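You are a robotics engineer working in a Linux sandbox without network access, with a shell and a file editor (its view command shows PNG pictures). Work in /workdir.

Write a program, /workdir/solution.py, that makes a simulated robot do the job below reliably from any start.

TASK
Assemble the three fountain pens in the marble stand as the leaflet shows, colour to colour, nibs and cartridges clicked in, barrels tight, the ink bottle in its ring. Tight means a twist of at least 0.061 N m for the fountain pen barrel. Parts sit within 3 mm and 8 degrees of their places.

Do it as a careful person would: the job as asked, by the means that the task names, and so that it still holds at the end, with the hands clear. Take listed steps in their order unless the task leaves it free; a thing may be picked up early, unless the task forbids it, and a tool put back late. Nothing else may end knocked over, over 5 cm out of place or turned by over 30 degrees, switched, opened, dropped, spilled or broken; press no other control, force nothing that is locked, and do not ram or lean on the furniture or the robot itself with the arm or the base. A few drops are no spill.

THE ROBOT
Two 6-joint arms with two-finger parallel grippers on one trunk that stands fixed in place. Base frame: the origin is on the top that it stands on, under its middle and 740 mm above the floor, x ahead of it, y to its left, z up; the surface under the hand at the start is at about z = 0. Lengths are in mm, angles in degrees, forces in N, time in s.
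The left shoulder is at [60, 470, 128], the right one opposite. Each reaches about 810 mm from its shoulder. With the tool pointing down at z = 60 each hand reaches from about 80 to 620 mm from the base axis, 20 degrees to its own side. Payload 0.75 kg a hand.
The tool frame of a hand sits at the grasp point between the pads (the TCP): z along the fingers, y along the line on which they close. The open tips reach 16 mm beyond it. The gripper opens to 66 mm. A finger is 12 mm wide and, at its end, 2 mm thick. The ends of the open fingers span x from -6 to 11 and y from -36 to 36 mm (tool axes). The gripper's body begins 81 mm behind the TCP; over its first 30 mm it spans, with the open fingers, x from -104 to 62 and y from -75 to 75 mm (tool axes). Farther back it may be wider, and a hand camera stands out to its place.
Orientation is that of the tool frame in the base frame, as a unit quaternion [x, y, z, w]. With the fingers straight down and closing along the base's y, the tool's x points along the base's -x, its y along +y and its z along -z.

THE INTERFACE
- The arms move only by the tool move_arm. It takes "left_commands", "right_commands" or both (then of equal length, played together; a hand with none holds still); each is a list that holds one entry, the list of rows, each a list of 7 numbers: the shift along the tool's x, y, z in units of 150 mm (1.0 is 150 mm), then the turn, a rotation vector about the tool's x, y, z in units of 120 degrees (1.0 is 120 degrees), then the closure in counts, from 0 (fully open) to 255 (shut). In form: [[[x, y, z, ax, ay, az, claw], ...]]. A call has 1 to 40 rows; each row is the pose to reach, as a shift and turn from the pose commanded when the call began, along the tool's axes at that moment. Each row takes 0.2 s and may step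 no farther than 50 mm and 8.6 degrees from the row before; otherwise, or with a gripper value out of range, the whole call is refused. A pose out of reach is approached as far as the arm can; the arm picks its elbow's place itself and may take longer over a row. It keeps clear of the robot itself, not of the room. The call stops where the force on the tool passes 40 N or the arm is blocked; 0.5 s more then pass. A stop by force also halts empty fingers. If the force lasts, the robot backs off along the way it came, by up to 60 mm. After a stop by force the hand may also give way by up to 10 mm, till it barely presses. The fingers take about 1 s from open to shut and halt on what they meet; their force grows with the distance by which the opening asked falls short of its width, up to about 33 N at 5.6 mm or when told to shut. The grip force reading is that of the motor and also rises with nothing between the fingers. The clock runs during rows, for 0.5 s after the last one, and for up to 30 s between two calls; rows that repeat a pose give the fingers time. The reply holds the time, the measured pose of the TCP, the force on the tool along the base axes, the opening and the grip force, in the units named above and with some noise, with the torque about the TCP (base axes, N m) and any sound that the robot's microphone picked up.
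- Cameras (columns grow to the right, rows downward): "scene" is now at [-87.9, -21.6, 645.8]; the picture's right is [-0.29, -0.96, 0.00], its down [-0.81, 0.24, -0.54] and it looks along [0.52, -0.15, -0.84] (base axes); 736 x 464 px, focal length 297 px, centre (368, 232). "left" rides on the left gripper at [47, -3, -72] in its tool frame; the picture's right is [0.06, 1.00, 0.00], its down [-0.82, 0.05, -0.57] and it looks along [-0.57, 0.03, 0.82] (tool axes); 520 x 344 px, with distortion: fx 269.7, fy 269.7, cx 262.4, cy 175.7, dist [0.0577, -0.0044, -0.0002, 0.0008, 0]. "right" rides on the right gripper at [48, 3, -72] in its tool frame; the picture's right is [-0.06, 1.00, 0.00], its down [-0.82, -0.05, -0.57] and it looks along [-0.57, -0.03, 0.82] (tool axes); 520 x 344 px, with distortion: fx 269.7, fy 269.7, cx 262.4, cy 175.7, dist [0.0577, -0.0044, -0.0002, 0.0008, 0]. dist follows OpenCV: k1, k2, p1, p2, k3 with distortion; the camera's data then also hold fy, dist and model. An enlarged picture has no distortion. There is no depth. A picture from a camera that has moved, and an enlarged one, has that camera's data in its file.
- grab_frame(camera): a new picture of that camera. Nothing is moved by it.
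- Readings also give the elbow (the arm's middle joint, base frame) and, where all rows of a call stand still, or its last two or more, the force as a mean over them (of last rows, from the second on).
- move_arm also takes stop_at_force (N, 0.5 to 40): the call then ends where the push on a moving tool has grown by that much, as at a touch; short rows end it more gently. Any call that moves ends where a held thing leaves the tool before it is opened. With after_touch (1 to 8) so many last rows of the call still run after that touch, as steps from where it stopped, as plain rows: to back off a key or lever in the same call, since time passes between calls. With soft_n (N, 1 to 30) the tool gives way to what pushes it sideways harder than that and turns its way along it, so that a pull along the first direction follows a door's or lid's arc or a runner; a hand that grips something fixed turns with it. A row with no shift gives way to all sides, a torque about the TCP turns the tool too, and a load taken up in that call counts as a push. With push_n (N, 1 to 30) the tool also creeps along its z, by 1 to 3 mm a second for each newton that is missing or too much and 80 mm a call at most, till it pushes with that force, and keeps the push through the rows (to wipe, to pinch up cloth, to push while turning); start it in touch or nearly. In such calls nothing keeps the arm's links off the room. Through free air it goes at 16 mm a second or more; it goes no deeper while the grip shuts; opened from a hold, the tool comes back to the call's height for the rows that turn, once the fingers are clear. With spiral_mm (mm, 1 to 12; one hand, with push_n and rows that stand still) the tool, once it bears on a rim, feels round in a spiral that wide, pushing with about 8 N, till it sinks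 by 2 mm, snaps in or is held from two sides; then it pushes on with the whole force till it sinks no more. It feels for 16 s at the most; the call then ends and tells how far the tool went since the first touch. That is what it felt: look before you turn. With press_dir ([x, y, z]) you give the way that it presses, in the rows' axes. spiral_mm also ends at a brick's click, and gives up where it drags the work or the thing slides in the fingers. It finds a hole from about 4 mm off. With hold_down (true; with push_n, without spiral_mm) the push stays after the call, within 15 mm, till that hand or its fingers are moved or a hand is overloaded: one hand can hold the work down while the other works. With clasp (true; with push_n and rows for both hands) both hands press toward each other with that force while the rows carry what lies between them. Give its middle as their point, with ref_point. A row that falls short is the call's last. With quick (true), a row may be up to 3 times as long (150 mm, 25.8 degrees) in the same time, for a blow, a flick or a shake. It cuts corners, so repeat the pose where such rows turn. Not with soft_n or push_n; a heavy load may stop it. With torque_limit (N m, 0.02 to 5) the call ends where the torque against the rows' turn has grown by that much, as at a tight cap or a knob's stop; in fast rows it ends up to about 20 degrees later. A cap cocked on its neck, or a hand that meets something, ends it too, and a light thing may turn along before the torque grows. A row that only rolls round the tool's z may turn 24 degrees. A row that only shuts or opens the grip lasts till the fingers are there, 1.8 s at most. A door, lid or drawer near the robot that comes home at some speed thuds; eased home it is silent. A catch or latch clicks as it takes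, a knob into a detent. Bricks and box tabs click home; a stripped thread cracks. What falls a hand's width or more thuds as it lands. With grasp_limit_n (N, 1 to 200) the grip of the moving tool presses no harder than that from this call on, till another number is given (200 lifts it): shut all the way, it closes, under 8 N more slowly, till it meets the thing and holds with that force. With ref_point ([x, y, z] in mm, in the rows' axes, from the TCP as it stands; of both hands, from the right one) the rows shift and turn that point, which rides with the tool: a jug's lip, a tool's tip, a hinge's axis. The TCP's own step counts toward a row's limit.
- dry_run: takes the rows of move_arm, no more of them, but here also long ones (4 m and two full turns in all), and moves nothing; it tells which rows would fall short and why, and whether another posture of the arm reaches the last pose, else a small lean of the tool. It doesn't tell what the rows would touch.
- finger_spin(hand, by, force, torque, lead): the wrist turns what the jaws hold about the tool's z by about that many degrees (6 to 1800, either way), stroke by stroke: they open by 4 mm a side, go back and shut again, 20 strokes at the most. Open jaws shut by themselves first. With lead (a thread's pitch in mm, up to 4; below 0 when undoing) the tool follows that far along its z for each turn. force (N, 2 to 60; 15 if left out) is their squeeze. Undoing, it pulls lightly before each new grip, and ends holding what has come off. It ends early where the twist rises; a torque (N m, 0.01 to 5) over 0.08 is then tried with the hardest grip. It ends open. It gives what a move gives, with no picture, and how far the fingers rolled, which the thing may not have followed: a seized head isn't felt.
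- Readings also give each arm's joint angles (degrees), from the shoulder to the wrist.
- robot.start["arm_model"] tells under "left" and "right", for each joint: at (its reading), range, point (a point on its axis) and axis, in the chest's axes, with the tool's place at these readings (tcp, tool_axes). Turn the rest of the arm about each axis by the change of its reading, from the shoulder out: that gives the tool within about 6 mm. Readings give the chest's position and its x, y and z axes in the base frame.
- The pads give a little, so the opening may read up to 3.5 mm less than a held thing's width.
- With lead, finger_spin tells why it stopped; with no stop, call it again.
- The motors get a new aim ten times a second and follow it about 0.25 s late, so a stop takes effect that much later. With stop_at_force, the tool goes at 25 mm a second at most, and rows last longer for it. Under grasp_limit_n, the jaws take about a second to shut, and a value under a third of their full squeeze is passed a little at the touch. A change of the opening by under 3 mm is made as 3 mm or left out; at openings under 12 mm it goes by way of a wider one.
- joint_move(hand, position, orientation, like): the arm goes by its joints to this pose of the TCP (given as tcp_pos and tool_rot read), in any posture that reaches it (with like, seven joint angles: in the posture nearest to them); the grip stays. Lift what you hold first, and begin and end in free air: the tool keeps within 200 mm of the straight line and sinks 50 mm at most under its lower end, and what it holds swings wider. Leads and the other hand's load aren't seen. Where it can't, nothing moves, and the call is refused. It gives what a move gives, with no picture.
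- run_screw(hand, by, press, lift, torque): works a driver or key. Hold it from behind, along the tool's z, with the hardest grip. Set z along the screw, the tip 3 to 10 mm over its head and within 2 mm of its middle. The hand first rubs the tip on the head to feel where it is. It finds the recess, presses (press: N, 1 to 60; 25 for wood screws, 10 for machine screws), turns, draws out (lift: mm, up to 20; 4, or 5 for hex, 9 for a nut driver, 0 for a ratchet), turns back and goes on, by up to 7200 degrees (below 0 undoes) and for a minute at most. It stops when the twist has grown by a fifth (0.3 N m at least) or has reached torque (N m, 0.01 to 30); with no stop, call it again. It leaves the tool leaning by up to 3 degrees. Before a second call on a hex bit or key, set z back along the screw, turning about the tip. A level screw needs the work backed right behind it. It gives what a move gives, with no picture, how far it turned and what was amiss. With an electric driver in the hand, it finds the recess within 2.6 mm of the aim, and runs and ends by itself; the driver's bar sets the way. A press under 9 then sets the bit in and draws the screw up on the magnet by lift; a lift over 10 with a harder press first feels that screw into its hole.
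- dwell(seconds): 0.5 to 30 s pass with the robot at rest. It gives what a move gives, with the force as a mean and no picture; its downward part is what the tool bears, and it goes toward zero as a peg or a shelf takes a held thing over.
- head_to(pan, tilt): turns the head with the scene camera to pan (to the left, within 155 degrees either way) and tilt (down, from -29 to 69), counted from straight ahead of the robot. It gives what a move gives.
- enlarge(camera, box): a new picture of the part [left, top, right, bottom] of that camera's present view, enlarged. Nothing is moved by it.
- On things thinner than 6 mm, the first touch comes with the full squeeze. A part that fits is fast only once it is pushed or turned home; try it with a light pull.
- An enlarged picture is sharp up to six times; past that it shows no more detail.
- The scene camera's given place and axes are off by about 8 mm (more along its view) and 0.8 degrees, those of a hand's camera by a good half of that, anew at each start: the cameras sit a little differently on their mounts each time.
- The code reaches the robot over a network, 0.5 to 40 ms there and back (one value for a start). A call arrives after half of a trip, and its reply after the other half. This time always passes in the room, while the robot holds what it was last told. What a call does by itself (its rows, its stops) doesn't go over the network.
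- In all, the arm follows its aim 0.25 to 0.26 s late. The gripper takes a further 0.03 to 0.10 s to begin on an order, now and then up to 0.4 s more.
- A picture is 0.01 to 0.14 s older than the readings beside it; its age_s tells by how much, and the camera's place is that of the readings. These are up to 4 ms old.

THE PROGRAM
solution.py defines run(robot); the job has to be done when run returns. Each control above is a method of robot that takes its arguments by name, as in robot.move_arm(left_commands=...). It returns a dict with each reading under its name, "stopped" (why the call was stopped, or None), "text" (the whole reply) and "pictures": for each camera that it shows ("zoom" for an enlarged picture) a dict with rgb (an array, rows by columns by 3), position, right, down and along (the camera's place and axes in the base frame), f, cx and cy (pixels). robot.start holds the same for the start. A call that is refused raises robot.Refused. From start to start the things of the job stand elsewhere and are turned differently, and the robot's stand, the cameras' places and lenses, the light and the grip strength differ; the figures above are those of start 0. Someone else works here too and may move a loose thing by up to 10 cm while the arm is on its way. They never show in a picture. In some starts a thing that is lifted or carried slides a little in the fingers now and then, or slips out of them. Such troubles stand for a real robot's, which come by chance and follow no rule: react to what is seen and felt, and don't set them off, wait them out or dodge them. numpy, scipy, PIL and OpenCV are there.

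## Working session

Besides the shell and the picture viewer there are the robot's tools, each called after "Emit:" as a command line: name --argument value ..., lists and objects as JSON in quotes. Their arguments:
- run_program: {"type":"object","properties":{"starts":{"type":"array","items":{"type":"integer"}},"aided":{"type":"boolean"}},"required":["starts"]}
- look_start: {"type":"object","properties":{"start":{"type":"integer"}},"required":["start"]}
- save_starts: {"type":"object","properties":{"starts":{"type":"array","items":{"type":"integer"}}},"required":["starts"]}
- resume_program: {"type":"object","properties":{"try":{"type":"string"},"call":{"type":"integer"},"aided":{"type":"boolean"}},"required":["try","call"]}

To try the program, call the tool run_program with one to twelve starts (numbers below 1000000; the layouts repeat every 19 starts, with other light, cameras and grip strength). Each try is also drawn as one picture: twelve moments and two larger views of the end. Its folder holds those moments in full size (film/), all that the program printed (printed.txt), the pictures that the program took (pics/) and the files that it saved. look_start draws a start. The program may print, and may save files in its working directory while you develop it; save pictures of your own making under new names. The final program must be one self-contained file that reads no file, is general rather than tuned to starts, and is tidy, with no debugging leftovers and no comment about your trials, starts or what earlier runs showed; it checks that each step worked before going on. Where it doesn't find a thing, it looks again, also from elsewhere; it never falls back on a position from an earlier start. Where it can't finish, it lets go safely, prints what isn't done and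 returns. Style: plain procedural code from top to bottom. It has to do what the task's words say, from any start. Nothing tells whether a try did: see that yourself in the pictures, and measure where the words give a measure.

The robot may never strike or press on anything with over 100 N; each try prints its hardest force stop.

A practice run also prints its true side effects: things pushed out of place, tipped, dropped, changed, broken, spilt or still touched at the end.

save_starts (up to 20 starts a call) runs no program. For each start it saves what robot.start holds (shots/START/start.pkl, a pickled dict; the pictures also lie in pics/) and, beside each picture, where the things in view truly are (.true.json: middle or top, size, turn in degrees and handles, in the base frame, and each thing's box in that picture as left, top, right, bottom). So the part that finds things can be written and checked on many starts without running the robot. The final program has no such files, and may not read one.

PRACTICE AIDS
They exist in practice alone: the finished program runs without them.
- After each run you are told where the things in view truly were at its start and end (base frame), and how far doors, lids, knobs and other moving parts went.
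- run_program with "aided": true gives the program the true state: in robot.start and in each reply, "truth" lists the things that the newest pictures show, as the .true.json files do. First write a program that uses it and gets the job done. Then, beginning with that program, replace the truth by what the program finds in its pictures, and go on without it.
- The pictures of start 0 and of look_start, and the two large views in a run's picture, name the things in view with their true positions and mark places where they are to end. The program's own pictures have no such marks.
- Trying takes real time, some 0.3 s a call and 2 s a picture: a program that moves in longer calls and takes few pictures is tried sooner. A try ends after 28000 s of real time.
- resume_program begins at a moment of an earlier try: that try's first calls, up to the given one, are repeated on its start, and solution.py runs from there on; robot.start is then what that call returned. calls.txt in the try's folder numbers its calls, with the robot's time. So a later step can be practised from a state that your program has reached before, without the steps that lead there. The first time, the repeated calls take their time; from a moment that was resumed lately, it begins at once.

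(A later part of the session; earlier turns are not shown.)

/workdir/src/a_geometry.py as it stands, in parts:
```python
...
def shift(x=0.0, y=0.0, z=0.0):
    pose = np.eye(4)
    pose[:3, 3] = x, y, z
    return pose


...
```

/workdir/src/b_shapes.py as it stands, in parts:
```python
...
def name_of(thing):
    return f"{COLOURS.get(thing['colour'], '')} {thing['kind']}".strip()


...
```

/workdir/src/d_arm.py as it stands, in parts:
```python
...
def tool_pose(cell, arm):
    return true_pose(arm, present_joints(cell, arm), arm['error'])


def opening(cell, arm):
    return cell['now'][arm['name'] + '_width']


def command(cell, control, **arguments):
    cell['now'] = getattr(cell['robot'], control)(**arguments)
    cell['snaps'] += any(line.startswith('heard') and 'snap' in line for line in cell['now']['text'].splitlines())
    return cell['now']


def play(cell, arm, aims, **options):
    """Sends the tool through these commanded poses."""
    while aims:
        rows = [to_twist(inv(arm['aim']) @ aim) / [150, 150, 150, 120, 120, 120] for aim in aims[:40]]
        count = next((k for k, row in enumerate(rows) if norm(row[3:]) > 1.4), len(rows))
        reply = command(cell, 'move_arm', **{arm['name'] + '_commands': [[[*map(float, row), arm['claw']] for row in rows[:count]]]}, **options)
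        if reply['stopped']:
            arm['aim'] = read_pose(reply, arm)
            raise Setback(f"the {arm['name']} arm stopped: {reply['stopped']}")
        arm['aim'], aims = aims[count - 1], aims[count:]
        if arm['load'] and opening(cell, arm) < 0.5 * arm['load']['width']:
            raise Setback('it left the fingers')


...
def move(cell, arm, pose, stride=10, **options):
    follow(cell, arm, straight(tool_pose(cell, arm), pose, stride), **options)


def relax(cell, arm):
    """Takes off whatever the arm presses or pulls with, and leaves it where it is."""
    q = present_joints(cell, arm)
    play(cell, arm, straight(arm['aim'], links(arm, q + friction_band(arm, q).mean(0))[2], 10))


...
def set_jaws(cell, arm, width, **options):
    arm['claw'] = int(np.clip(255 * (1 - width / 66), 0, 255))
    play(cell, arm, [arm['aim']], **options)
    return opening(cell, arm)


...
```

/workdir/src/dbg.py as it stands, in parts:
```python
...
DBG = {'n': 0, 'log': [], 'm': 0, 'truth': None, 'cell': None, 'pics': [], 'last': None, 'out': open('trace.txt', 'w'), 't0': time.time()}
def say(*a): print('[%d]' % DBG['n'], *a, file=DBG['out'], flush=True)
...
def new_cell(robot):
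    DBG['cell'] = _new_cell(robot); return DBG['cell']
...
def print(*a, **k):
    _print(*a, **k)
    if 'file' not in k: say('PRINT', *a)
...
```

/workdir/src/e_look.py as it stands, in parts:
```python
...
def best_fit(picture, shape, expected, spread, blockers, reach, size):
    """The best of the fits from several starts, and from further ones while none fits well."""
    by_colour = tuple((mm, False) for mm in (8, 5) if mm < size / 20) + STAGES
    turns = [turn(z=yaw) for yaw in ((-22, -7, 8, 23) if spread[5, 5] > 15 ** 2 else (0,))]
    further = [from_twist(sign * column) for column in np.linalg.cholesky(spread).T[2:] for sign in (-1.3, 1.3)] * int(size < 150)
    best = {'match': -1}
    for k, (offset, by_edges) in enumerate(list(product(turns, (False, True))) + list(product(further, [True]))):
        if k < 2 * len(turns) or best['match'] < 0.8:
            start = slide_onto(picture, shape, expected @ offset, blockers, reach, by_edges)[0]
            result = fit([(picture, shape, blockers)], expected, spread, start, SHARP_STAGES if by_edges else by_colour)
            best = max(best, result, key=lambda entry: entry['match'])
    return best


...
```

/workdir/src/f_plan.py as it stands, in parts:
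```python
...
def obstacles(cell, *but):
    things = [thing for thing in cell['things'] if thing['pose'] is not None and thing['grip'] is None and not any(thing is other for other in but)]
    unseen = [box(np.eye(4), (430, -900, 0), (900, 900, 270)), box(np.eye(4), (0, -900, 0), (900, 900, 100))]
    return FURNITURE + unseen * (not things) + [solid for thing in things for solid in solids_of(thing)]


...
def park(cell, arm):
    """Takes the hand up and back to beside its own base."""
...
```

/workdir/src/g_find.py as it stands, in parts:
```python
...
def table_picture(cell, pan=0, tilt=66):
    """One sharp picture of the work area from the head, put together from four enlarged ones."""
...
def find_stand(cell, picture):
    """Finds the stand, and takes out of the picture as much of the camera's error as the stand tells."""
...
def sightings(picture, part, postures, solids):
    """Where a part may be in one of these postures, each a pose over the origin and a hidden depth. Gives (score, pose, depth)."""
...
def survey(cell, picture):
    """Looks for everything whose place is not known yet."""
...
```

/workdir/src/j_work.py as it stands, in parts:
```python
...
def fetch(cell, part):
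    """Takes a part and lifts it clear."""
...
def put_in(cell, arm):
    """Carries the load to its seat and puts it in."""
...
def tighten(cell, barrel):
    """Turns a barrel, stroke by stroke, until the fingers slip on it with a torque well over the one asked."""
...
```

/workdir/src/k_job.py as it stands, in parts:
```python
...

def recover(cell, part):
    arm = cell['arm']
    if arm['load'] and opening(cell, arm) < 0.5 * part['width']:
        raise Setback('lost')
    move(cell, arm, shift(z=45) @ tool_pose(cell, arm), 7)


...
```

```bash
cd /workdir && python3 - <<'E'
def sub(f,a,b):
    s=open(f).read(); assert s.count(a)==1,(f,a,s.count(a)); open(f,'w').write(s.replace(a,b))
def cut(f,a,b,new):
    s=open(f).read(); i=s.index(a); j=s.index(b,i) if b else len(s); open(f,'w').write(s[:i]+new+s[j:])
sub('src/e_look.py',"best['match'] < 0.8:","best['match'] < 0.72:")
cut('src/k_job.py','def recover',None,'''def back_off(cell, arm):
    """Gets the hand, and its load, away from whatever it was working on."""
    if arm['load'] and not holds(cell, arm):
        cell['missing'], arm['load']['grip'], arm['load'] = arm['load'], None, None
    relax(cell, arm)
    tool = tool_pose(cell, arm)
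    if arm['load']:
        move(cell, arm, shift(z=np.clip(145 - (tool @ arm['load']['grip'])[2, 3], 0, 60)) @ tool, 7)
    else:
        set_jaws(cell, arm, max(opening(cell, arm), 30))
        move(cell, arm, tool @ shift(z=-45 * (tool[2, 3] < 220)), 7)


def find_again(cell, thing):
    picture = table_picture(cell)
    pickle.dump((picture, thing), open('again_%d.pkl' % DBG['n'], 'wb'))
    find_stand(cell, picture)
    if thing in cell['parts'] and thing['colour'] not in cell['pens'] or thing['kind'] != 'cap' and thing['kind'] != 'stand':
        found = sightings(picture, thing, [(shift(z=thing['home'][0]), thing['home'][1])], obstacles(cell, thing, thing['on']))
        say([(round(s, 2), p[:3, 3]) for s, p, _ in found])
        if found:
            thing['pose'] = found[0][1]


def assemble(cell, part):
    placed = False
    for attempt in range(5):
        try:
            if attempt:
                back_off(cell, cell['arm'])
            if cell['missing']:
                find_again(cell, cell['missing'])
                cell['missing'] = None
            if not placed:
                if part['grip'] is None:
                    fetch(cell, part)
                put_in(cell, cell['arm'])
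                placed = True
            if part['kind'] == 'barrel':
                tighten(cell, part)
            return True
        except Setback as setback:
            print(f'{name_of(part)}: {setback}')
    return False


def run(robot):
    cell = new_cell(robot)
    survey(cell, table_picture(cell))
    for part in cell['parts']:
        if not assemble(cell, part):
            print('not done', name_of(part))
            break
    for arm in cell['arms']:
        park(cell, arm)
''')
sub('src/k_job.py',"if thing in cell['parts'] and thing['colour'] not in cell['pens'] or thing['kind'] != 'cap' and thing['kind'] != 'stand':","if thing['kind'] != 'stand' and not (thing['kind'] == 'cap' and thing['colour'] in cell['pens']):")
sub('src/d_arm.py',"if arm['load'] and opening(cell, arm) < 0.5 * arm['load']['width']:","if arm['load'] and not holds(cell, arm):")
sub('src/d_arm.py',"def command(","""def holds(cell, arm):
    return opening(cell, arm) > 0.45 * arm['load']['width']


def command(""")
E
./build.sh dbg.py; cat > tr.sh <<'E'
#!/bin/sh
# compact view of a trace
grep -v -e saved -e "misses" "$1/trace.txt" | cut -c1-${2:-170}
E
chmod +x tr.sh
```

```text
(no output)
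```

Emit:
run_program --starts '[14,0,9,1]' --aided true

```text
start 14: the program ran to its end; ended at 896 s after 526 calls; force stops 0; side effects: none; picture: runs/023_start14/film.png
truly, at the start (base frame, mm): marble pen stand middle [190.0, -10.0, 24.0], turned 21.0 degrees; fountain pen cap middle [172.0, 265.0, 29.0], turned -178.0 degrees; fountain pen cap middle [306.0, 356.0, 29.0], turned 78.0 degrees; fountain pen cap middle [112.0, 165.0, 29.0], turned -62.0 degrees; ink bottle middle [365.0, -297.0, 27.0], turned 157.0 degrees; nib section middle [327.0, 159.0, 44.0], turned 77.0 degrees; ink cartridge middle [143.0, -260.0, 37.0], turned 110.0 degrees; fountain pen barrel middle [181.0, -198.0, 57.0], turned 110.0 degrees; nib section middle [348.0, 246.0, 44.0], turned 77.0 degrees; ink cartridge middle [127.0, -218.0, 37.0], turned 110.0 degrees; fountain pen barrel middle [196.0, -240.0, 57.0], turned 110.0 degrees; nib section middle [338.0, 203.0, 44.0], turned 77.0 degrees; ink cartridge middle [112.0, -176.0, 37.0], turned 110.0 degrees; fountain pen barrel middle [165.0, -156.0, 57.0], turned 110.0 degrees; letter block middle [313.0, 565.0, 21.0], turned -90.0 degrees; thumb nut middle [405.0, 590.0, 7.0], turned 90.0 degrees
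truly, at the end (base frame, mm): marble pen stand middle [190.0, -10.0, 24.0], turned 21.0 degrees; fountain pen cap middle [113.0, -33.0, 53.0], turned -159.0 degrees; fountain pen cap middle [162.0, -14.0, 53.0], turned 81.0 degrees; fountain pen cap middle [211.0, 4.0, 53.0], turned -39.0 degrees; ink bottle middle [365.0, -297.0, 27.0], turned 157.0 degrees; nib section middle [113.0, -33.0, 72.0], turned 97.0 degrees; fountain pen barrel middle [113.0, -33.0, 131.0], turned 132.0 degrees; nib section middle [162.0, -14.0, 72.0], turned 97.0 degrees; ink cartridge middle [162.0, -14.0, 111.0], turned 133.0 degrees; fountain pen barrel middle [196.0, -240.0, 57.0], turned 110.0 degrees; nib section middle [211.0, 4.0, 72.0], turned 97.0 degrees; ink cartridge middle [210.0, 4.0, 111.0], turned 133.0 degrees; fountain pen barrel middle [165.0, -156.0, 57.0], turned 110.0 degrees; letter block middle [247.0, 515.0, 21.0], turned -90.0 degrees; letter block middle [247.0, 565.0, 21.0], turned -90.0 degrees; letter block middle [313.0, 565.0, 21.0], turned -90.0 degrees
red barrel: the right arm stopped: stopped in row 16 (right hand): the held thing left the tool; the commanded pose is now the measured one
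red barrel: something is in the way of the fingers
red barrel: something is in the way of the fingers
red barrel: something is in the way of the fingers
red barrel: something is in the way of the fingers
not done red barrel

start 0: the program ran to its end; ended at 1327 s after 679 calls; force stops 0; side effects: none; picture: runs/023_start0/film.png
truly, at the start (base frame, mm): marble pen stand middle [226.0, -106.0, 24.0], turned 169.0 degrees; fountain pen cap middle [418.0, 46.0, 29.0], turned -61.0 degrees; fountain pen cap middle [136.0, 99.0, 29.0], turned -67.0 degrees; fountain pen cap middle [102.0, 194.0, 29.0], turned -6.0 degrees; ink bottle middle [392.0, -366.0, 27.0], turned -49.0 degrees; nib section middle [404.0, 181.0, 44.0], turned 109.0 degrees; ink cartridge middle [119.0, -323.0, 37.0], turned 105.0 degrees; fountain pen barrel middle [163.0, -265.0, 57.0], turned 105.0 degrees; nib section middle [374.0, 266.0, 44.0], turned 109.0 degrees; ink cartridge middle [107.0, -279.0, 37.0], turned 105.0 degrees; fountain pen barrel middle [174.0, -308.0, 57.0], turned 105.0 degrees; nib section middle [389.0, 224.0, 44.0], turned 109.0 degrees; ink cartridge middle [96.0, -236.0, 37.0], turned 105.0 degrees; fountain pen barrel middle [151.0, -221.0, 57.0], turned 105.0 degrees; letter block middle [313.0, 515.0, 21.0], turned -90.0 degrees; thumb nut middle [405.0, 540.0, 7.0], turned 90.0 degrees
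truly, at the end (base frame, mm): marble pen stand middle [226.0, -106.0, 24.0], turned 169.0 degrees; fountain pen cap middle [304.0, -127.0, 53.0], turned -134.0 degrees; fountain pen cap middle [253.0, -117.0, 53.0], turned 167.0 degrees; fountain pen cap middle [202.0, -108.0, 53.0], turned -131.0 degrees; ink bottle middle [147.0, -91.0, 51.0], turned -120.0 degrees; fountain pen barrel middle [304.0, -127.0, 131.0], turned 106.0 degrees; fountain pen barrel middle [253.0, -117.0, 131.0], turned -28.0 degrees; nib section middle [202.0, -108.0, 72.0], turned -155.0 degrees; fountain pen barrel middle [202.0, -108.0, 131.0], turned -11.0 degrees; letter block middle [247.0, 465.0, 21.0], turned -90.0 degrees; letter block middle [247.0, 515.0, 21.0], turned -90.0 degrees; letter block middle [313.0, 515.0, 21.0], turned -90.0 degrees; blue type tray middle [280.0, 490.0, 6.0], turned -90.0 degrees; thumb nut middle [405.0, 540.0, 7.0], turned 90.0 degrees; cartridge holder middle [136.0, -272.0, 16.0], turned -75.0 degrees; header stamp block middle [265.0, 720.0, 32.0], turned -90.0 degrees

start 9: the program ran to its end; ended at 809 s after 521 calls; force stops 0; side effects: fp barrel red is still touched; picture: runs/023_start9/film.png
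truly, at the start (base frame, mm): marble pen stand middle [308.0, -1.0, 24.0], turned -179.0 degrees; fountain pen cap middle [416.0, 278.0, 29.0], turned 144.0 degrees; fountain pen cap middle [394.0, -100.0, 29.0], turned -80.0 degrees; fountain pen cap middle [366.0, 73.0, 29.0], turned -4.0 degrees; ink bottle middle [129.0, -71.0, 27.0], turned 171.0 degrees; nib section middle [189.0, 159.0, 44.0], turned 110.0 degrees; ink cartridge middle [282.0, -235.0, 37.0], turned 106.0 degrees; fountain pen barrel middle [324.0, -177.0, 57.0], turned 106.0 degrees; nib section middle [159.0, 243.0, 44.0], turned 110.0 degrees; ink cartridge middle [269.0, -192.0, 37.0], turned 106.0 degrees; fountain pen barrel middle [336.0, -220.0, 57.0], turned 106.0 degrees; nib section middle [174.0, 201.0, 44.0], turned 110.0 degrees; ink cartridge middle [257.0, -149.0, 37.0], turned 106.0 degrees; fountain pen barrel middle [312.0, -133.0, 57.0], turned 106.0 degrees; cartridge holder middle [298.0, -184.0, 16.0], turned -74.0 degrees; nib holder middle [146.0, 191.0, 27.0], turned -70.0 degrees
truly, at the end (base frame, mm): marble pen stand middle [308.0, -1.0, 24.0], turned -179.0 degrees; fountain pen cap middle [388.0, -5.0, 53.0], turned 61.0 degrees; fountain pen cap middle [336.0, -6.0, 53.0], turned -119.0 degrees; fountain pen cap middle [284.0, -7.0, 53.0], turned -179.0 degrees; ink bottle middle [129.0, -71.0, 27.0], turned 171.0 degrees; nib section middle [388.0, -5.0, 72.0], turned -115.0 degrees; ink cartridge middle [388.0, -5.0, 111.0], turned 122.0 degrees; fountain pen barrel middle [219.0, -464.0, 303.0], turned 37.0 degrees; nib section middle [336.0, -6.0, 72.0], turned 54.0 degrees; ink cartridge middle [336.0, -6.0, 111.0], turned -59.0 degrees; fountain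 pen barrel middle [335.0, -221.0, 57.0], turned 106.0 degrees; nib section middle [284.0, -7.0, 72.0], turned -100.0 degrees; ink cartridge middle [284.0, -7.0, 111.0], turned -73.0 degrees; fountain pen barrel middle [311.0, -134.0, 57.0], turned 106.0 degrees; letter block middle [247.0, 465.0, 21.0], turned -90.0 degrees; letter block middle [247.0, 515.0, 21.0], turned -90.0 degrees
blue cartridge: it stuck 12 mm above its seat
red barrel: it stuck 10 mm above its seat
red barrel: it stuck 10 mm above its seat
red barrel: it stuck 35 mm above its seat
red barrel: it stuck 9 mm above its seat
red barrel: it stuck 35 mm above its seat
not done red barrel

start 1: the program ran to its end; ended at 1367 s after 731 calls; force stops 0; side effects: none; picture: runs/023_start1/film.png
truly, at the start (base frame, mm): marble pen stand middle [294.0, -30.0, 24.0], turned -89.0 degrees; fountain pen cap middle [152.0, 173.0, 29.0], turned -117.0 degrees; fountain pen cap middle [168.0, -119.0, 29.0], turned -53.0 degrees; fountain pen cap middle [83.0, 0.0, 29.0], turned 92.0 degrees; ink bottle middle [430.0, -2.0, 27.0], turned -28.0 degrees; nib section middle [323.0, 185.0, 44.0], turned 80.0 degrees; ink cartridge middle [86.0, -274.0, 37.0], turned 85.0 degrees; fountain pen barrel middle [147.0, -235.0, 57.0], turned 85.0 degrees; nib section middle [339.0, 274.0, 44.0], turned 80.0 degrees; ink cartridge middle [90.0, -229.0, 37.0], turned 85.0 degrees; fountain pen barrel middle [143.0, -280.0, 57.0], turned 85.0 degrees; nib section middle [331.0, 229.0, 44.0], turned 80.0 degrees; fountain pen barrel middle [151.0, -190.0, 57.0], turned 85.0 degrees; letter block middle [313.0, 515.0, 21.0], turned -90.0 degrees; thumb nut middle [405.0, 540.0, 7.0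], turned 90.0 degrees; blue type tray middle [280.0, 490.0, 6.0], turned -90.0 degrees
truly, at the end (base frame, mm): marble pen stand middle [294.0, -30.0, 24.0], turned -89.0 degrees; fountain pen cap middle [298.0, 50.0, 53.0], turned 148.0 degrees; fountain pen cap middle [299.0, -2.0, 53.0], turned -153.0 degrees; fountain pen cap middle [300.0, -54.0, 53.0], turned 28.0 degrees; ink bottle middle [295.0, -113.0, 51.0], turned -11.0 degrees; fountain pen barrel middle [298.0, 50.0, 131.0], turned -156.0 degrees; fountain pen barrel middle [299.0, -2.0, 131.0], turned 138.0 degrees; nib section middle [300.0, -54.0, 72.0], turned 155.0 degrees; fountain pen barrel middle [300.0, -54.0, 131.0], turned 129.0 degrees; letter block middle [247.0, 465.0, 21.0], turned -90.0 degrees; letter block middle [247.0, 515.0, 21.0], turned -90.0 degrees; letter block middle [313.0, 515.0, 21.0], turned -90.0 degrees; blue type tray middle [280.0, 490.0, 6.0], turned -90.0 degrees; thumb nut middle [405.0, 540.0, 7.0], turned 90.0 degrees; nib holder middle [301.0, 235.0, 27.0], turned -100.0 degrees; header stamp block middle [265.0, 720.0, 32.0], turned -90.0 degrees
blue barrel: it stuck 11 mm above its seat
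```

```bash
cd /workdir && ls && wc -l src/*.py && cat build.sh tr.sh && ls runs | tail -20
```

```text
__pycache__
ba.py
build.sh
exp.py
fr.py
h1.py
lib.py
m1.py
m2.py
m3.py
m4.py
m5.py
m6.py
m7.py
mont.py
p1.py
p2.py
pics
runs
s1.py
s2.py
shapes0.py
shots
solution.py
src
src_ctx2
src_ctx3
start0
sv.py
t1.py
t2.py
t3.py
t4.py
t5.py
tmp
tr.sh
vis0.py
xlib.py
   73 src/a_geometry.py
  145 src/b_shapes.py
  213 src/c_fit.py
  177 src/d_arm.py
  103 src/dbg.py
  106 src/e_look.py
  120 src/f_plan.py
  162 src/g_find.py
   54 src/h_hands.py
   56 src/i_ready.py
  199 src/j_work.py
   66 src/k_job.py
   62 src/x0.py
    8 src/x1.py
   13 src/x2.py
 1557 total
#!/bin/sh
cd /workdir/src; cat [a-k]_*.py "$@" > ../solution.py; python3 -m py_compile ../solution.py
#!/bin/sh
# compact view of a trace
grep -v -e saved -e "misses" "$1/trace.txt" | cut -c1-${2:-170}
018_start8
018_start9
019_start10
019_start11
019_start12
019_start13
019_start14
019_start15
019_start16
019_start17
019_start18
020_start14
021_start0
021_start14
021_start9
022_start33
023_start0
023_start1
023_start14
023_start9
```

```bash
cd /workdir && cat src/a_geometry.py src/b_shapes.py src/c_fit.py
```

```text
"""Assembles three fountain pens in the marble stand and sets the ink bottle in its ring.

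Things are found with the head camera and measured with the hand cameras, by fitting
the outline of a known shape to the edges in a picture. Lengths are in mm, angles in
degrees, and poses are 4 x 4 matrices. A part's origin is the middle of its lower end.
"""
from itertools import combinations, product

import cv2
import numpy as np
from numpy.linalg import inv, norm
from scipy.optimize import least_squares
from scipy.spatial.transform import Rotation


class Setback(Exception):
    """A step did not work and has to be tried again."""


# ---------------------------------------------------------------- poses

def shift(x=0.0, y=0.0, z=0.0):
    pose = np.eye(4)
    pose[:3, 3] = x, y, z
    return pose


def turn(x=0.0, y=0.0, z=0.0):
    pose = np.eye(4)
    pose[:3, :3] = cv2.Rodrigues(np.radians(np.array([x, y, z], float)))[0]
    return pose


def to_twist(pose):
    """A pose as six numbers: its shift and its rotation vector."""
    return np.r_[pose[:3, 3], Rotation.from_matrix(pose[:3, :3]).as_rotvec(degrees=True)]


def from_twist(twist):
    return shift(*twist[:3]) @ turn(*twist[3:])


def apply(pose, points):
    return np.asarray(points, float) @ pose[:3, :3].T + pose[:3, 3]


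def unit(vectors):
    return vectors / np.maximum(norm(vectors, axis=-1, keepdims=True), 1e-9)


def turn_between(a, b):
    """The shortest turn that takes direction a to direction b."""
    axis = np.cross(a, b)
    return turn(*unit(axis) * np.degrees(np.arctan2(norm(axis), np.dot(a, b))))


def lean_of(pose):
    return np.degrees(np.arccos(np.clip(pose[2, 2], -1, 1)))


def heading_of(vector):
    return np.degrees(np.arctan2(vector[1], vector[0]))


def upright(pose, height, pivot=0.0):
    """A pose set straight at a height, by a turn about a point on its axis."""
    return shift(*apply(pose, (0, 0, pivot))[:2], height) @ turn(z=heading_of(pose[:3, 0]))


def ramp(x, low, high):
    return np.clip((x - low) / (high - low), 0, 1)


# ---------------------------------------------------------------- shapes
# A shape has triangles, which hide what lies behind them, and short pieces of edge:
# point, direction, the two faces' normals, their materials, mark, length.
# An edge with a mark shows even where it is not part of the silhouette.

RED, BLUE, YELLOW, BRASS, MARBLE, BLACK, WHITE, PLAIN = range(8)
COLOURS = {RED: 'red', BLUE: 'blue', YELLOW: 'yellow'}


def lathe(profile, sides=72, creases=(), ribs=False):
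    """A turned or six-sided solid. Profile rows: radius, height, material up to the next row."""
    def ring(radius, height, count):
        angle = (np.arange(count + 1) + 0.5) * 2 * np.pi / count
        radius = radius / np.cos(np.pi / count) if count == 6 else radius
        return np.c_[radius * np.cos(angle), radius * np.sin(angle), np.full(count + 1, height)]

    def add(a, b, normal1, normal2, material1, material2, mark):
        length = norm(b[0] - a[0])
        pieces = max(1, round(length))
        rest = np.tile([material1, material2, mark, length / pieces], (sides, 1))
        for along in (np.arange(pieces) + 0.5) / pieces:
            edges.append(np.c_[a + (b - a) * along, (b - a) / length, normal1, normal2, rest])

    edges, triangles, before = [], [], None
    angle = (np.arange(sides) + 1.0) * 2 * np.pi / sides
    for i, ((r0, z0, material), (r1, z1, _)) in enumerate(zip(profile, profile[1:])):
        normal = unit(np.c_[(z1 - z0) * np.cos(angle), (z1 - z0) * np.sin(angle), np.full(sides, r0 - r1)])
        low, high = ring(r0, z0, sides), ring(r1, z1, sides)
        if before and r0 > 0:
            add(low[:-1], low[1:], before[0], normal, before[1], material, before[1] != material or i in creases)
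        if z1 != z0 and min(r0, r1) > 0:
            add(low[:-1], high[:-1], np.roll(normal, 1, 0), normal, material, material, ribs and z1 > z0)
        low, high = ring(r0, z0, min(sides, 18)), ring(r1, z1, min(sides, 18))
        triangles += [np.stack([low[:-1], low[1:], high[1:]], 1), np.stack([low[:-1], high[1:], high[:-1]], 1)]
        before = normal, material
    return {'edges': np.vstack(edges), 'triangles': np.vstack(triangles)}


def loft(low, high, material):
    """A solid between two rectangles, each given as x from, x to, y from, y to, z."""
    corners = np.array([p for a, b, c, d, z in (low, high) for p in ((a, c, z), (b, c, z), (b, d, z), (a, d, z))], float)
    faces = [(3, 2, 1, 0), (4, 5, 6, 7)] + [(i, (i + 1) % 4, (i + 1) % 4 + 4, i + 4) for i in range(4)]
    normals, edges = {}, []
    for face in faces:
        for i in range(4):
            normals[face[i - 1], face[i]] = unit(np.cross(corners[face[2]] - corners[face[0]], corners[face[3]] - corners[face[1]]))
    for (i, j), normal in normals.items():
        if i < j:
            side = corners[j] - corners[i]
            pieces = max(1, round(norm(side)))
            edges += [[*(corners[i] + side * along), *unit(side), *normal, *normals[j, i], material, material, 0, norm(side) / pieces]
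                      for along in (np.arange(pieces) + 0.5) / pieces]
    return {'edges': np.array(edges), 'triangles': corners[[t for a, b, c, d in faces for t in ((a, b, c), (a, c, d))]]}


def placed(shape, pose):
    edges = shape['edges'].copy()
    edges[:, :3] = apply(pose, edges[:, :3])
    for k in (3, 6, 9):
        edges[:, k:k + 3] = edges[:, k:k + 3] @ pose[:3, :3].T
    return {'edges': edges, 'triangles': apply(pose, shape['triangles'])}


def above(shape, height):
    return {**shape, 'edges': shape['edges'][shape['edges'][:, 2] >= height]}


def joined(shapes):
    return {key: np.vstack([shape[key] for shape in shapes]) for key in ('edges', 'triangles')}


SLAB_TOP = 24.05
SOCKETS = {RED: (-80.2, 5.87), BLUE: (-28.2, 5.87), YELLOW: (23.8, 5.87)}
RING = (81.9, 0.0)

# hold: where the fingers take a part, and width: how thick it is there. home and seat: the height of its lower end at
# first and at last, and how deep it then sits in something. entry: how far above its seat it meets what takes it.
PARTS = {'cap': {'length': 58, 'radius': 9.5, 'hold': 43, 'width': 16.4, 'home': (0, 0), 'seat': (24, 24), 'entry': 24},
         'nib': {'length': 64, 'radius': 7.7, 'hold': 52, 'width': 15, 'home': (12, 42), 'seat': (40, 42), 'entry': 42},
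         'cartridge': {'length': 38, 'radius': 3.6, 'hold': 31, 'width': 7.2, 'home': (18, 14), 'seat': (92, 12), 'entry': 12},
         'barrel': {'length': 77, 'radius': 7.7, 'hold': 54, 'width': 15.3, 'home': (18, 14), 'seat': (92, 0), 'entry': 38},
         'bottle': {'length': 53, 'radius': 22, 'hold': 46, 'width': 26.4, 'home': (0, 0), 'seat': (24, 8), 'entry': 8}}


def stand_shape():
    top = SLAB_TOP
    socket = lathe([(13, top, MARBLE), (12.02, top, BRASS), (12.02, 48, BRASS), (10.44, 48, BRASS), (8.62, 46, BRASS), (8.62, top, BRASS)], 6, (2, 3))
    ring = lathe([(27, top, MARBLE), (25.82, top, BRASS), (25.82, 32.07, BRASS), (22.71, 32.07, BRASS), (22.71, top, MARBLE), (21.7, top, MARBLE)])
    pieces = [loft((-117.2, 117.2, -41.55, 41.55, 2.7), (-117.2, 117.2, -41.55, 41.55, top), MARBLE), placed(ring, shift(*RING))]
    for colour, (x, y) in SOCKETS.items():
        dot = lathe([(8, top + 0.2, MARBLE), (6.95, top + 0.2, colour), (0, top + 0.2, colour)], 36)
        pieces += [placed(socket, shift(x, y)), placed(dot, shift(x, -26.17))]
    return joined(pieces)


def part_shape(kind, c):
    if kind == 'cap':
        return joined([lathe([(0, 0, c), (6.65, 0, c), (8.23, 1.4, c), (8.23, 58, c), (6.5, 58, c)], 6, (3,), True),
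                       lathe([(7.3, 58, c), (6.95, 58, c), (5.93, 57, c), (5.93, 40, c)], creases=(1, 2))])
    if kind == 'nib':
        return lathe([(0, 19.6, BLACK), (4.32, 19.6, BLACK), (5.41, 41.9, c), (7.76, 41.9, c), (7.35, 51.9, c), (5.55, 51.9, BLACK),
                      (5.55, 62.6, BLACK), (4.83, 64, BLACK), (4, 63.2, c), (4, 52, c)], creases=(4, 7))
    if kind == 'cartridge':
        return lathe([(0, 0, c), (2.3, 0, c), (3.62, 3.2, c), (3.62, 31, WHITE), (3.62, 35, c), (3.62, 36, c), (2.95, 38, c), (0, 38, c)], creases=(6,))
    if kind == 'barrel':
        return lathe([(5.8, 0, c), (7.7, 0, BRASS), (7.7, 2.7, c), (7.66, 49.5, c), (6.62, 73, c), (4.85, 77, c), (0, 77, c)], creases=(5,))
    return lathe([(0, 0, PLAIN), (21, 0, PLAIN), (22, 1, PLAIN), (22, 9.6, WHITE), (22, 25.1, BLACK), (22, 28.9, BLACK), (18.7, 35.2, BLACK),
                  (13.2, 37.5, BLACK), (13.2, 52.4, BLACK), (12.6, 53, BLACK), (0, 53, BLACK)])


def finger_section(z):
    """A finger's cut at a tool z: x from, x to, and from how far to how far behind its pad."""
    tip, root = np.array([-1.14, 8.63, -0.11, 2.22]), np.array([-17.48, 17.91, 4.51, 22.38])
    return tip + (root - tip) * (15.94 - z) / 45.94


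def finger_shape(width):
    """Both fingers in the tool frame. Only their front part has edges to measure."""
    def finger(z):
        a, b, c, d = finger_section(z)
        return (a, b, width / 2 + c, width / 2 + d, z), (a, b, -width / 2 - d, -width / 2 - c, z)

    return above(joined([loft(root, tip, BLACK) for root, tip in zip(finger(-65), finger(15.94))]), -25)


def new_thing(kind, colour=None, **facts):
    """rest is the height at which it stands upright, sunk how deep it sits in something, on what it moves with."""
    thing = {'kind': kind, 'colour': colour, 'shape': None, 'pose': None, 'grip': None, 'rest': 0, 'sunk': 0, 'on': None, 'length': 0}
    if kind in PARTS:
        thing.update(PARTS[kind], shape=part_shape(kind, colour), rest=PARTS[kind]['home'][0], sunk=PARTS[kind]['home'][1])
    return {**thing, **facts}


def name_of(thing):
    return f"{COLOURS.get(thing['colour'], '')} {thing['kind']}".strip()


def put_thing(cell, thing, pose):
    """Gives a thing a new pose; what sits on it goes along."""
    for other in cell['things']:
        if other['on'] is thing:
            put_thing(cell, other, pose @ inv(thing['pose']) @ other['pose'])
    thing['pose'] = pose


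# ---------------------------------------------------------------- fitting shapes to pictures

NOTHING = np.zeros((0, 3, 3))
WOOD = np.array([0.24, 0.32, 4.8])
STAGES = ((3, False), (2, False), (1, False), (0.6, False), (0.3, True), (0.2, True))
SHARP_STAGES = ((1, True), (0.6, True), (0.4, True), (0.3, True), (0.2, True))


def tones(rgb):
    """Red over green, green over blue, and brightness, as logarithms."""
    log = np.log(cv2.GaussianBlur(rgb.astype(np.float32), (0, 0), 1.0) + 10)
    return np.dstack([log[..., 0] - log[..., 1], log[..., 1] - log[..., 2], log.mean(2)])


def colour_cast(shot):
    """How far a camera and the light shift the tones, told from the wooden top."""
    values = tones(shot['rgb']).reshape(-1, 3)
    wood = values[(np.abs(values - WOOD) < [0.15, 0.18, 0.6]).all(1)]
    return np.median(wood, axis=0) - WOOD if len(wood) > 1000 else np.zeros(3)


def prepare(shot, cast):
    """A picture, with a map for each material of how much every pixel looks like it."""
    rgb = shot['rgb'].astype(np.float32)
    a, b, light = np.moveaxis(tones(rgb) - cast, -1, 0)
    maps = [ramp(a - 0.7 * np.maximum(b, 0), 0.1, 0.55),
            ramp(-b - 0.3 * a, -0.1, 0.3),
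            ramp(b - np.maximum(a - 0.3, 0), 0.4, 0.95),
            ramp(b, 0.1, 0.5),
            ramp(np.hypot(a - 0.03, b - 0.03), 0.35, 0.1),
            ramp(np.hypot(a, b), 0.35, 0.15) * ramp(light, 4.6, 4.0),
            ramp(np.hypot(a - 0.05, b - 0.05), 0.4, 0.15) * ramp(light, 3.9, 4.4)]
    return {'f': shot['f'], 'centre': np.array([shot['cx'], shot['cy']]) - 0.5, 'pose': camera_of(shot),
            'rgb': cv2.GaussianBlur(rgb, (0, 0), 0.7), 'maps': np.stack(maps).astype(np.float32)}


def camera_of(shot):
    u, _, v = np.linalg.svd(np.array([shot['right'], shot['down'], shot['along']]).T)
    pose = shift(*shot['position'])
    pose[:3, :3] = u @ v
    return pose


def pixels(picture, points):
    return points[..., :2] / points[..., 2:] * picture['f'] + picture['centre']


def sample(image, where):
    where = where.astype(np.float32)
    return cv2.remap(image, where[..., 0], where[..., 1], cv2.INTER_LINEAR, borderMode=cv2.BORDER_REPLICATE)


def hidden(points, triangles):
    """Which points lie behind one of the triangles, seen from the origin."""
    a, b, c = triangles.transpose(1, 0, 2)
    volume = (np.cross(a, b) * c).sum(1)
    a, b, c, volume = (v[volume < -1e-6] for v in (a, b, c, volume))
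    u, v, w = points @ np.cross(a, b).T, points @ np.cross(b, c).T, points @ np.cross(c, a).T
    return ((u < 0) & (v < 0) & (w < 0) & ((u + v + w) * 0.994 < volume)).any(1)


def chosen(table, keep):
    return {key: column[keep] for key, column in table.items()}


def outline(shape, pose, blockers):
    """The edge points that a camera at the origin sees of a shape."""
    edges = shape['edges']
    ray = unit(inv(pose)[:3, 3] - edges[:, :3])
    facing1, facing2 = (ray * edges[:, 6:9]).sum(1), (ray * edges[:, 9:12]).sum(1)
    rim = (facing1 > 0) != (facing2 > 0)
    keep = rim | ((edges[:, 14] > 0) & (np.minimum(facing1, facing2) > 0.08))
    edges, ray, rim, first = edges[keep], ray[keep], rim[keep], facing1[keep] > 0
    outward = np.where(rim[:, None], edges[:, 6:9] + edges[:, 9:12], np.cross(edges[:, 6:9], edges[:, 3:6]))
    side = np.cross(ray, edges[:, 3:6])
    seen_length = norm(side, axis=1)
    side = unit(side * np.sign((side * outward).sum(1))[:, None]) @ pose[:3, :3].T
    points = apply(pose, edges[:, :3])
    triangles = np.vstack([apply(pose, shape['triangles']), blockers])
    visible = (points[:, 2] > 20) & (seen_length > 0.15) & ~hidden(points + 0.3 * side * rim[:, None], triangles)
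    return chosen({'point': edges[:, :3], 'normal': unit(side[:, :2]), 'weight': edges[:, 15] * seen_length, 'index': np.flatnonzero(keep),
                   'inner': np.where(first, edges[:, 12], edges[:, 13]).astype(int),
                   'outer': np.where(rim, -1, edges[:, 13]).astype(int)}, visible)


def in_picture(picture, marks, pose, by_material):
    where = pixels(picture, apply(pose, marks['point']))
    keep = ((where > 4) & (where < np.array(picture['rgb'].shape[1::-1]) - 5)).all(1)
    if by_material:
        keep &= (marks['inner'] != marks['outer']) & (marks['inner'] != PLAIN)
    return chosen({**marks, 'pixel': where}, keep)


def edge_strength(picture, marks, reach, fine):
    """How much of an edge there is along each mark's normal, in half pixels out to reach."""
    steps = np.arange(-2 * reach - 3, 2 * reach + 4) / 2
    where = marks['pixel'][:, None] + steps[None, :, None] * marks['normal'][:, None]
    if fine:
        tangent = (marks['normal'][:, ::-1] * [1, -1])[:, None]
        colour = sum(sample(picture['rgb'], where + k * tangent) for k in (-1.5, 0, 1.5)) / 3
        change = colour[:, 4:-2] - colour[:, 2:-4]
        level = np.median(colour.mean(2), axis=1, keepdims=True) + 30
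        return 6 * np.sqrt(0.3 * change.mean(2) ** 2 + 2 * change.var(2)) / level
    strength = np.zeros((len(where), 4 * reach + 1), np.float32)
    for material in range(PLAIN):
        sign = ((marks['inner'] == material) * 1.0 - (marks['outer'] == material)) / np.where(marks['outer'] >= 0, 2, 1)
        if sign.any():
            likeness = sample(picture['maps'][material], where[sign != 0])
            strength[sign != 0] += (likeness[:, :-6] - likeness[:, 6:]) * sign[sign != 0, None]
    return strength


def find_edges(picture, marks, reach, fine):
    """Adds to the marks where the nearest clear edge lies, and how clear it is."""
    strength = edge_strength(picture, marks, reach, fine)
    steps = np.arange(-2 * reach, 2 * reach + 1) / 2
    peak = np.zeros(strength.shape, bool)
    peak[:, 1:-1] = (strength[:, 1:-1] >= strength[:, :-2]) & (strength[:, 1:-1] > strength[:, 2:])
    score = np.where(peak, np.minimum(strength, 0.7) * np.exp(-0.7 * (steps / reach) ** 2), 0)
    rows, best = np.arange(len(score)), np.clip(score.argmax(1), 1, len(steps) - 2)
    a, b, c = (strength[rows, best + k] for k in (-1, 0, 1))
    offset = steps[best] + 0.5 * np.clip(0.5 * (a - c) / np.minimum(a - 2 * b + c, -1e-6), -0.5, 0.5)
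    return {**marks, 'aim': (marks['pixel'] * marks['normal']).sum(1) + offset, 'clear': ramp(score[rows, best], 0.07, 0.3)}


def misfit(picture, marks, pose):
    """The marks' distances from their edges, and how a twist of the pose changes them."""
    points = apply(pose, marks['point'])
    normal, depth = marks['normal'], points[:, 2:]
    slope = np.c_[normal, -(normal * points[:, :2] / depth).sum(1)] * picture['f'] / depth @ pose[:3, :3]
    return marks['aim'] - (pixels(picture, points) * normal).sum(1), np.c_[slope, np.radians(np.cross(marks['point'], slope))]


def colour_score(picture, marks, offsets, stride):
    """How well the marks' materials end at their edges, for each offset in the picture."""
    score = np.zeros(len(offsets))
    for material in set(marks['inner']) - {PLAIN}:
        some = chosen(marks, (marks['inner'] == material) & (marks['outer'] != material))
        if len(some['point']):
            where, across = some['pixel'][:, None] + offsets, max(2, stride) * some['normal'][:, None]
            score += some['weight'] @ (sample(picture['maps'][material], where - across) - sample(picture['maps'][material], where + across))
    return score / max(marks['weight'] @ ((marks['inner'] != PLAIN) & (marks['outer'] != marks['inner'])), 1)


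def edge_score(picture, marks, offsets, stride):
    """How well the marks lie along edges of any kind, for each offset in the picture."""
    log = np.log(picture['rgb'] + 30)
    log -= 0.6 * log.mean(2, keepdims=True)
    dx, dy = cv2.Sobel(log, -1, 1, 0), cv2.Sobel(log, -1, 0, 1)
    tensor = cv2.GaussianBlur(np.dstack([(dx * dx - dy * dy).sum(2), 2 * (dx * dy).sum(2)]), (0, 0), 0.6 * stride) * stride
    x, y = marks['normal'].T
    along = (sample(tensor, marks['pixel'][:, None] + offsets) * np.c_[x * x - y * y, 2 * x * y][:, None]).sum(2)
    return marks['weight'] @ (along / (np.abs(along) + 0.1)) / marks['weight'].sum()


def slide_onto(picture, shape, pose, blockers, reach, by_edges=False):
    """Slides a shape across the picture, by up to reach pixels, to where it fits best. Also gives how well."""
    marks = in_picture(picture, outline(shape, pose, blockers), pose, not by_edges)
    if len(marks['point']) < 10:
        return pose, 0.0
    stride = max(1.5, reach / 22)
    steps = np.arange(-reach, reach + 1, stride)
    offsets = np.stack(np.meshgrid(steps, steps), -1).reshape(-1, 2)
    marks = chosen(marks, slice(None, None, 1 + len(marks['point']) // 400))
    score = colour_score(picture, marks, offsets, stride)
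    if by_edges:
        score = 0.3 * score + edge_score(picture, marks, offsets, stride)
    middle = apply(pose, marks['point'].mean(0))
    middle = middle / middle[2]
    best = (score * (1 - 0.15 * (norm(offsets, axis=1) / reach) ** 2)).argmax()
    return turn_between(middle, middle + np.r_[offsets[best] / picture['f'], 0]) @ pose, score[best]


def colours_agree(picture, shape, pose, blockers):
    """Whether a shape's coloured faces show their own colour more than one of the others."""
    marks = in_picture(picture, outline(shape, pose, blockers), pose, False)
    marks = chosen(marks, marks['inner'] <= YELLOW)
    if len(set(marks['inner'])) != 1:
        return True
    inside = (marks['pixel'] - 0.8 * picture['f'] / norm(pose[:3, 3]) * marks['normal'])[None]
    return np.argmax([sample(picture['maps'][colour], inside).mean() for colour in COLOURS]) == marks['inner'][0]


def fit(views, expected, spread, start, stages=STAGES):
    """Fits one pose, in the camera's frame, to views of (picture, shape, blockers).

    spread is the covariance of the twist from the expected pose. Returns the pose, its
    covariance, and the share and length of the outline that lies on edges.
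    """
    pose, prior = start, inv(spread)
    information, on_edge, length = prior, 0.0, 0.0
    for reach_mm, fine in stages:
        found = []
        for picture, shape, blockers in views:
            marks = in_picture(picture, outline(shape, pose, blockers), pose, not fine)
            if len(marks['point']):
                depth = np.median(apply(pose, marks['point'])[:, 2])
                reach = max(2 if fine else 3, round(reach_mm * picture['f'] / depth))
                found.append((picture, find_edges(picture, marks, reach, fine), reach))
        for tolerance in (0.6, 0.4, 0.3, 0.25):
            information, pull, on_edge, length = prior.copy(), -prior @ to_twist(inv(expected) @ pose), 0.0, 0.0
            for picture, marks, reach in found:
                miss, slope = misfit(picture, marks, pose)
                scale = max(0.5, reach * tolerance)
                weight = 0.25 * marks['clear'] * marks['weight'] / (scale + miss ** 2 / scale) ** 2
                information += slope.T @ (slope * weight[:, None])
                pull += slope.T @ (weight * miss)
                on_edge += marks['weight'] @ ((np.abs(miss) < max(1.0, 0.35 * reach)) & (marks['clear'] > 0.3))
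                length += marks['weight'].sum()
            pose = pose @ from_twist(np.linalg.solve(information, pull))
    return {'pose': pose, 'spread': inv(information), 'match': on_edge / max(length, 1e-6), 'length': length}
```

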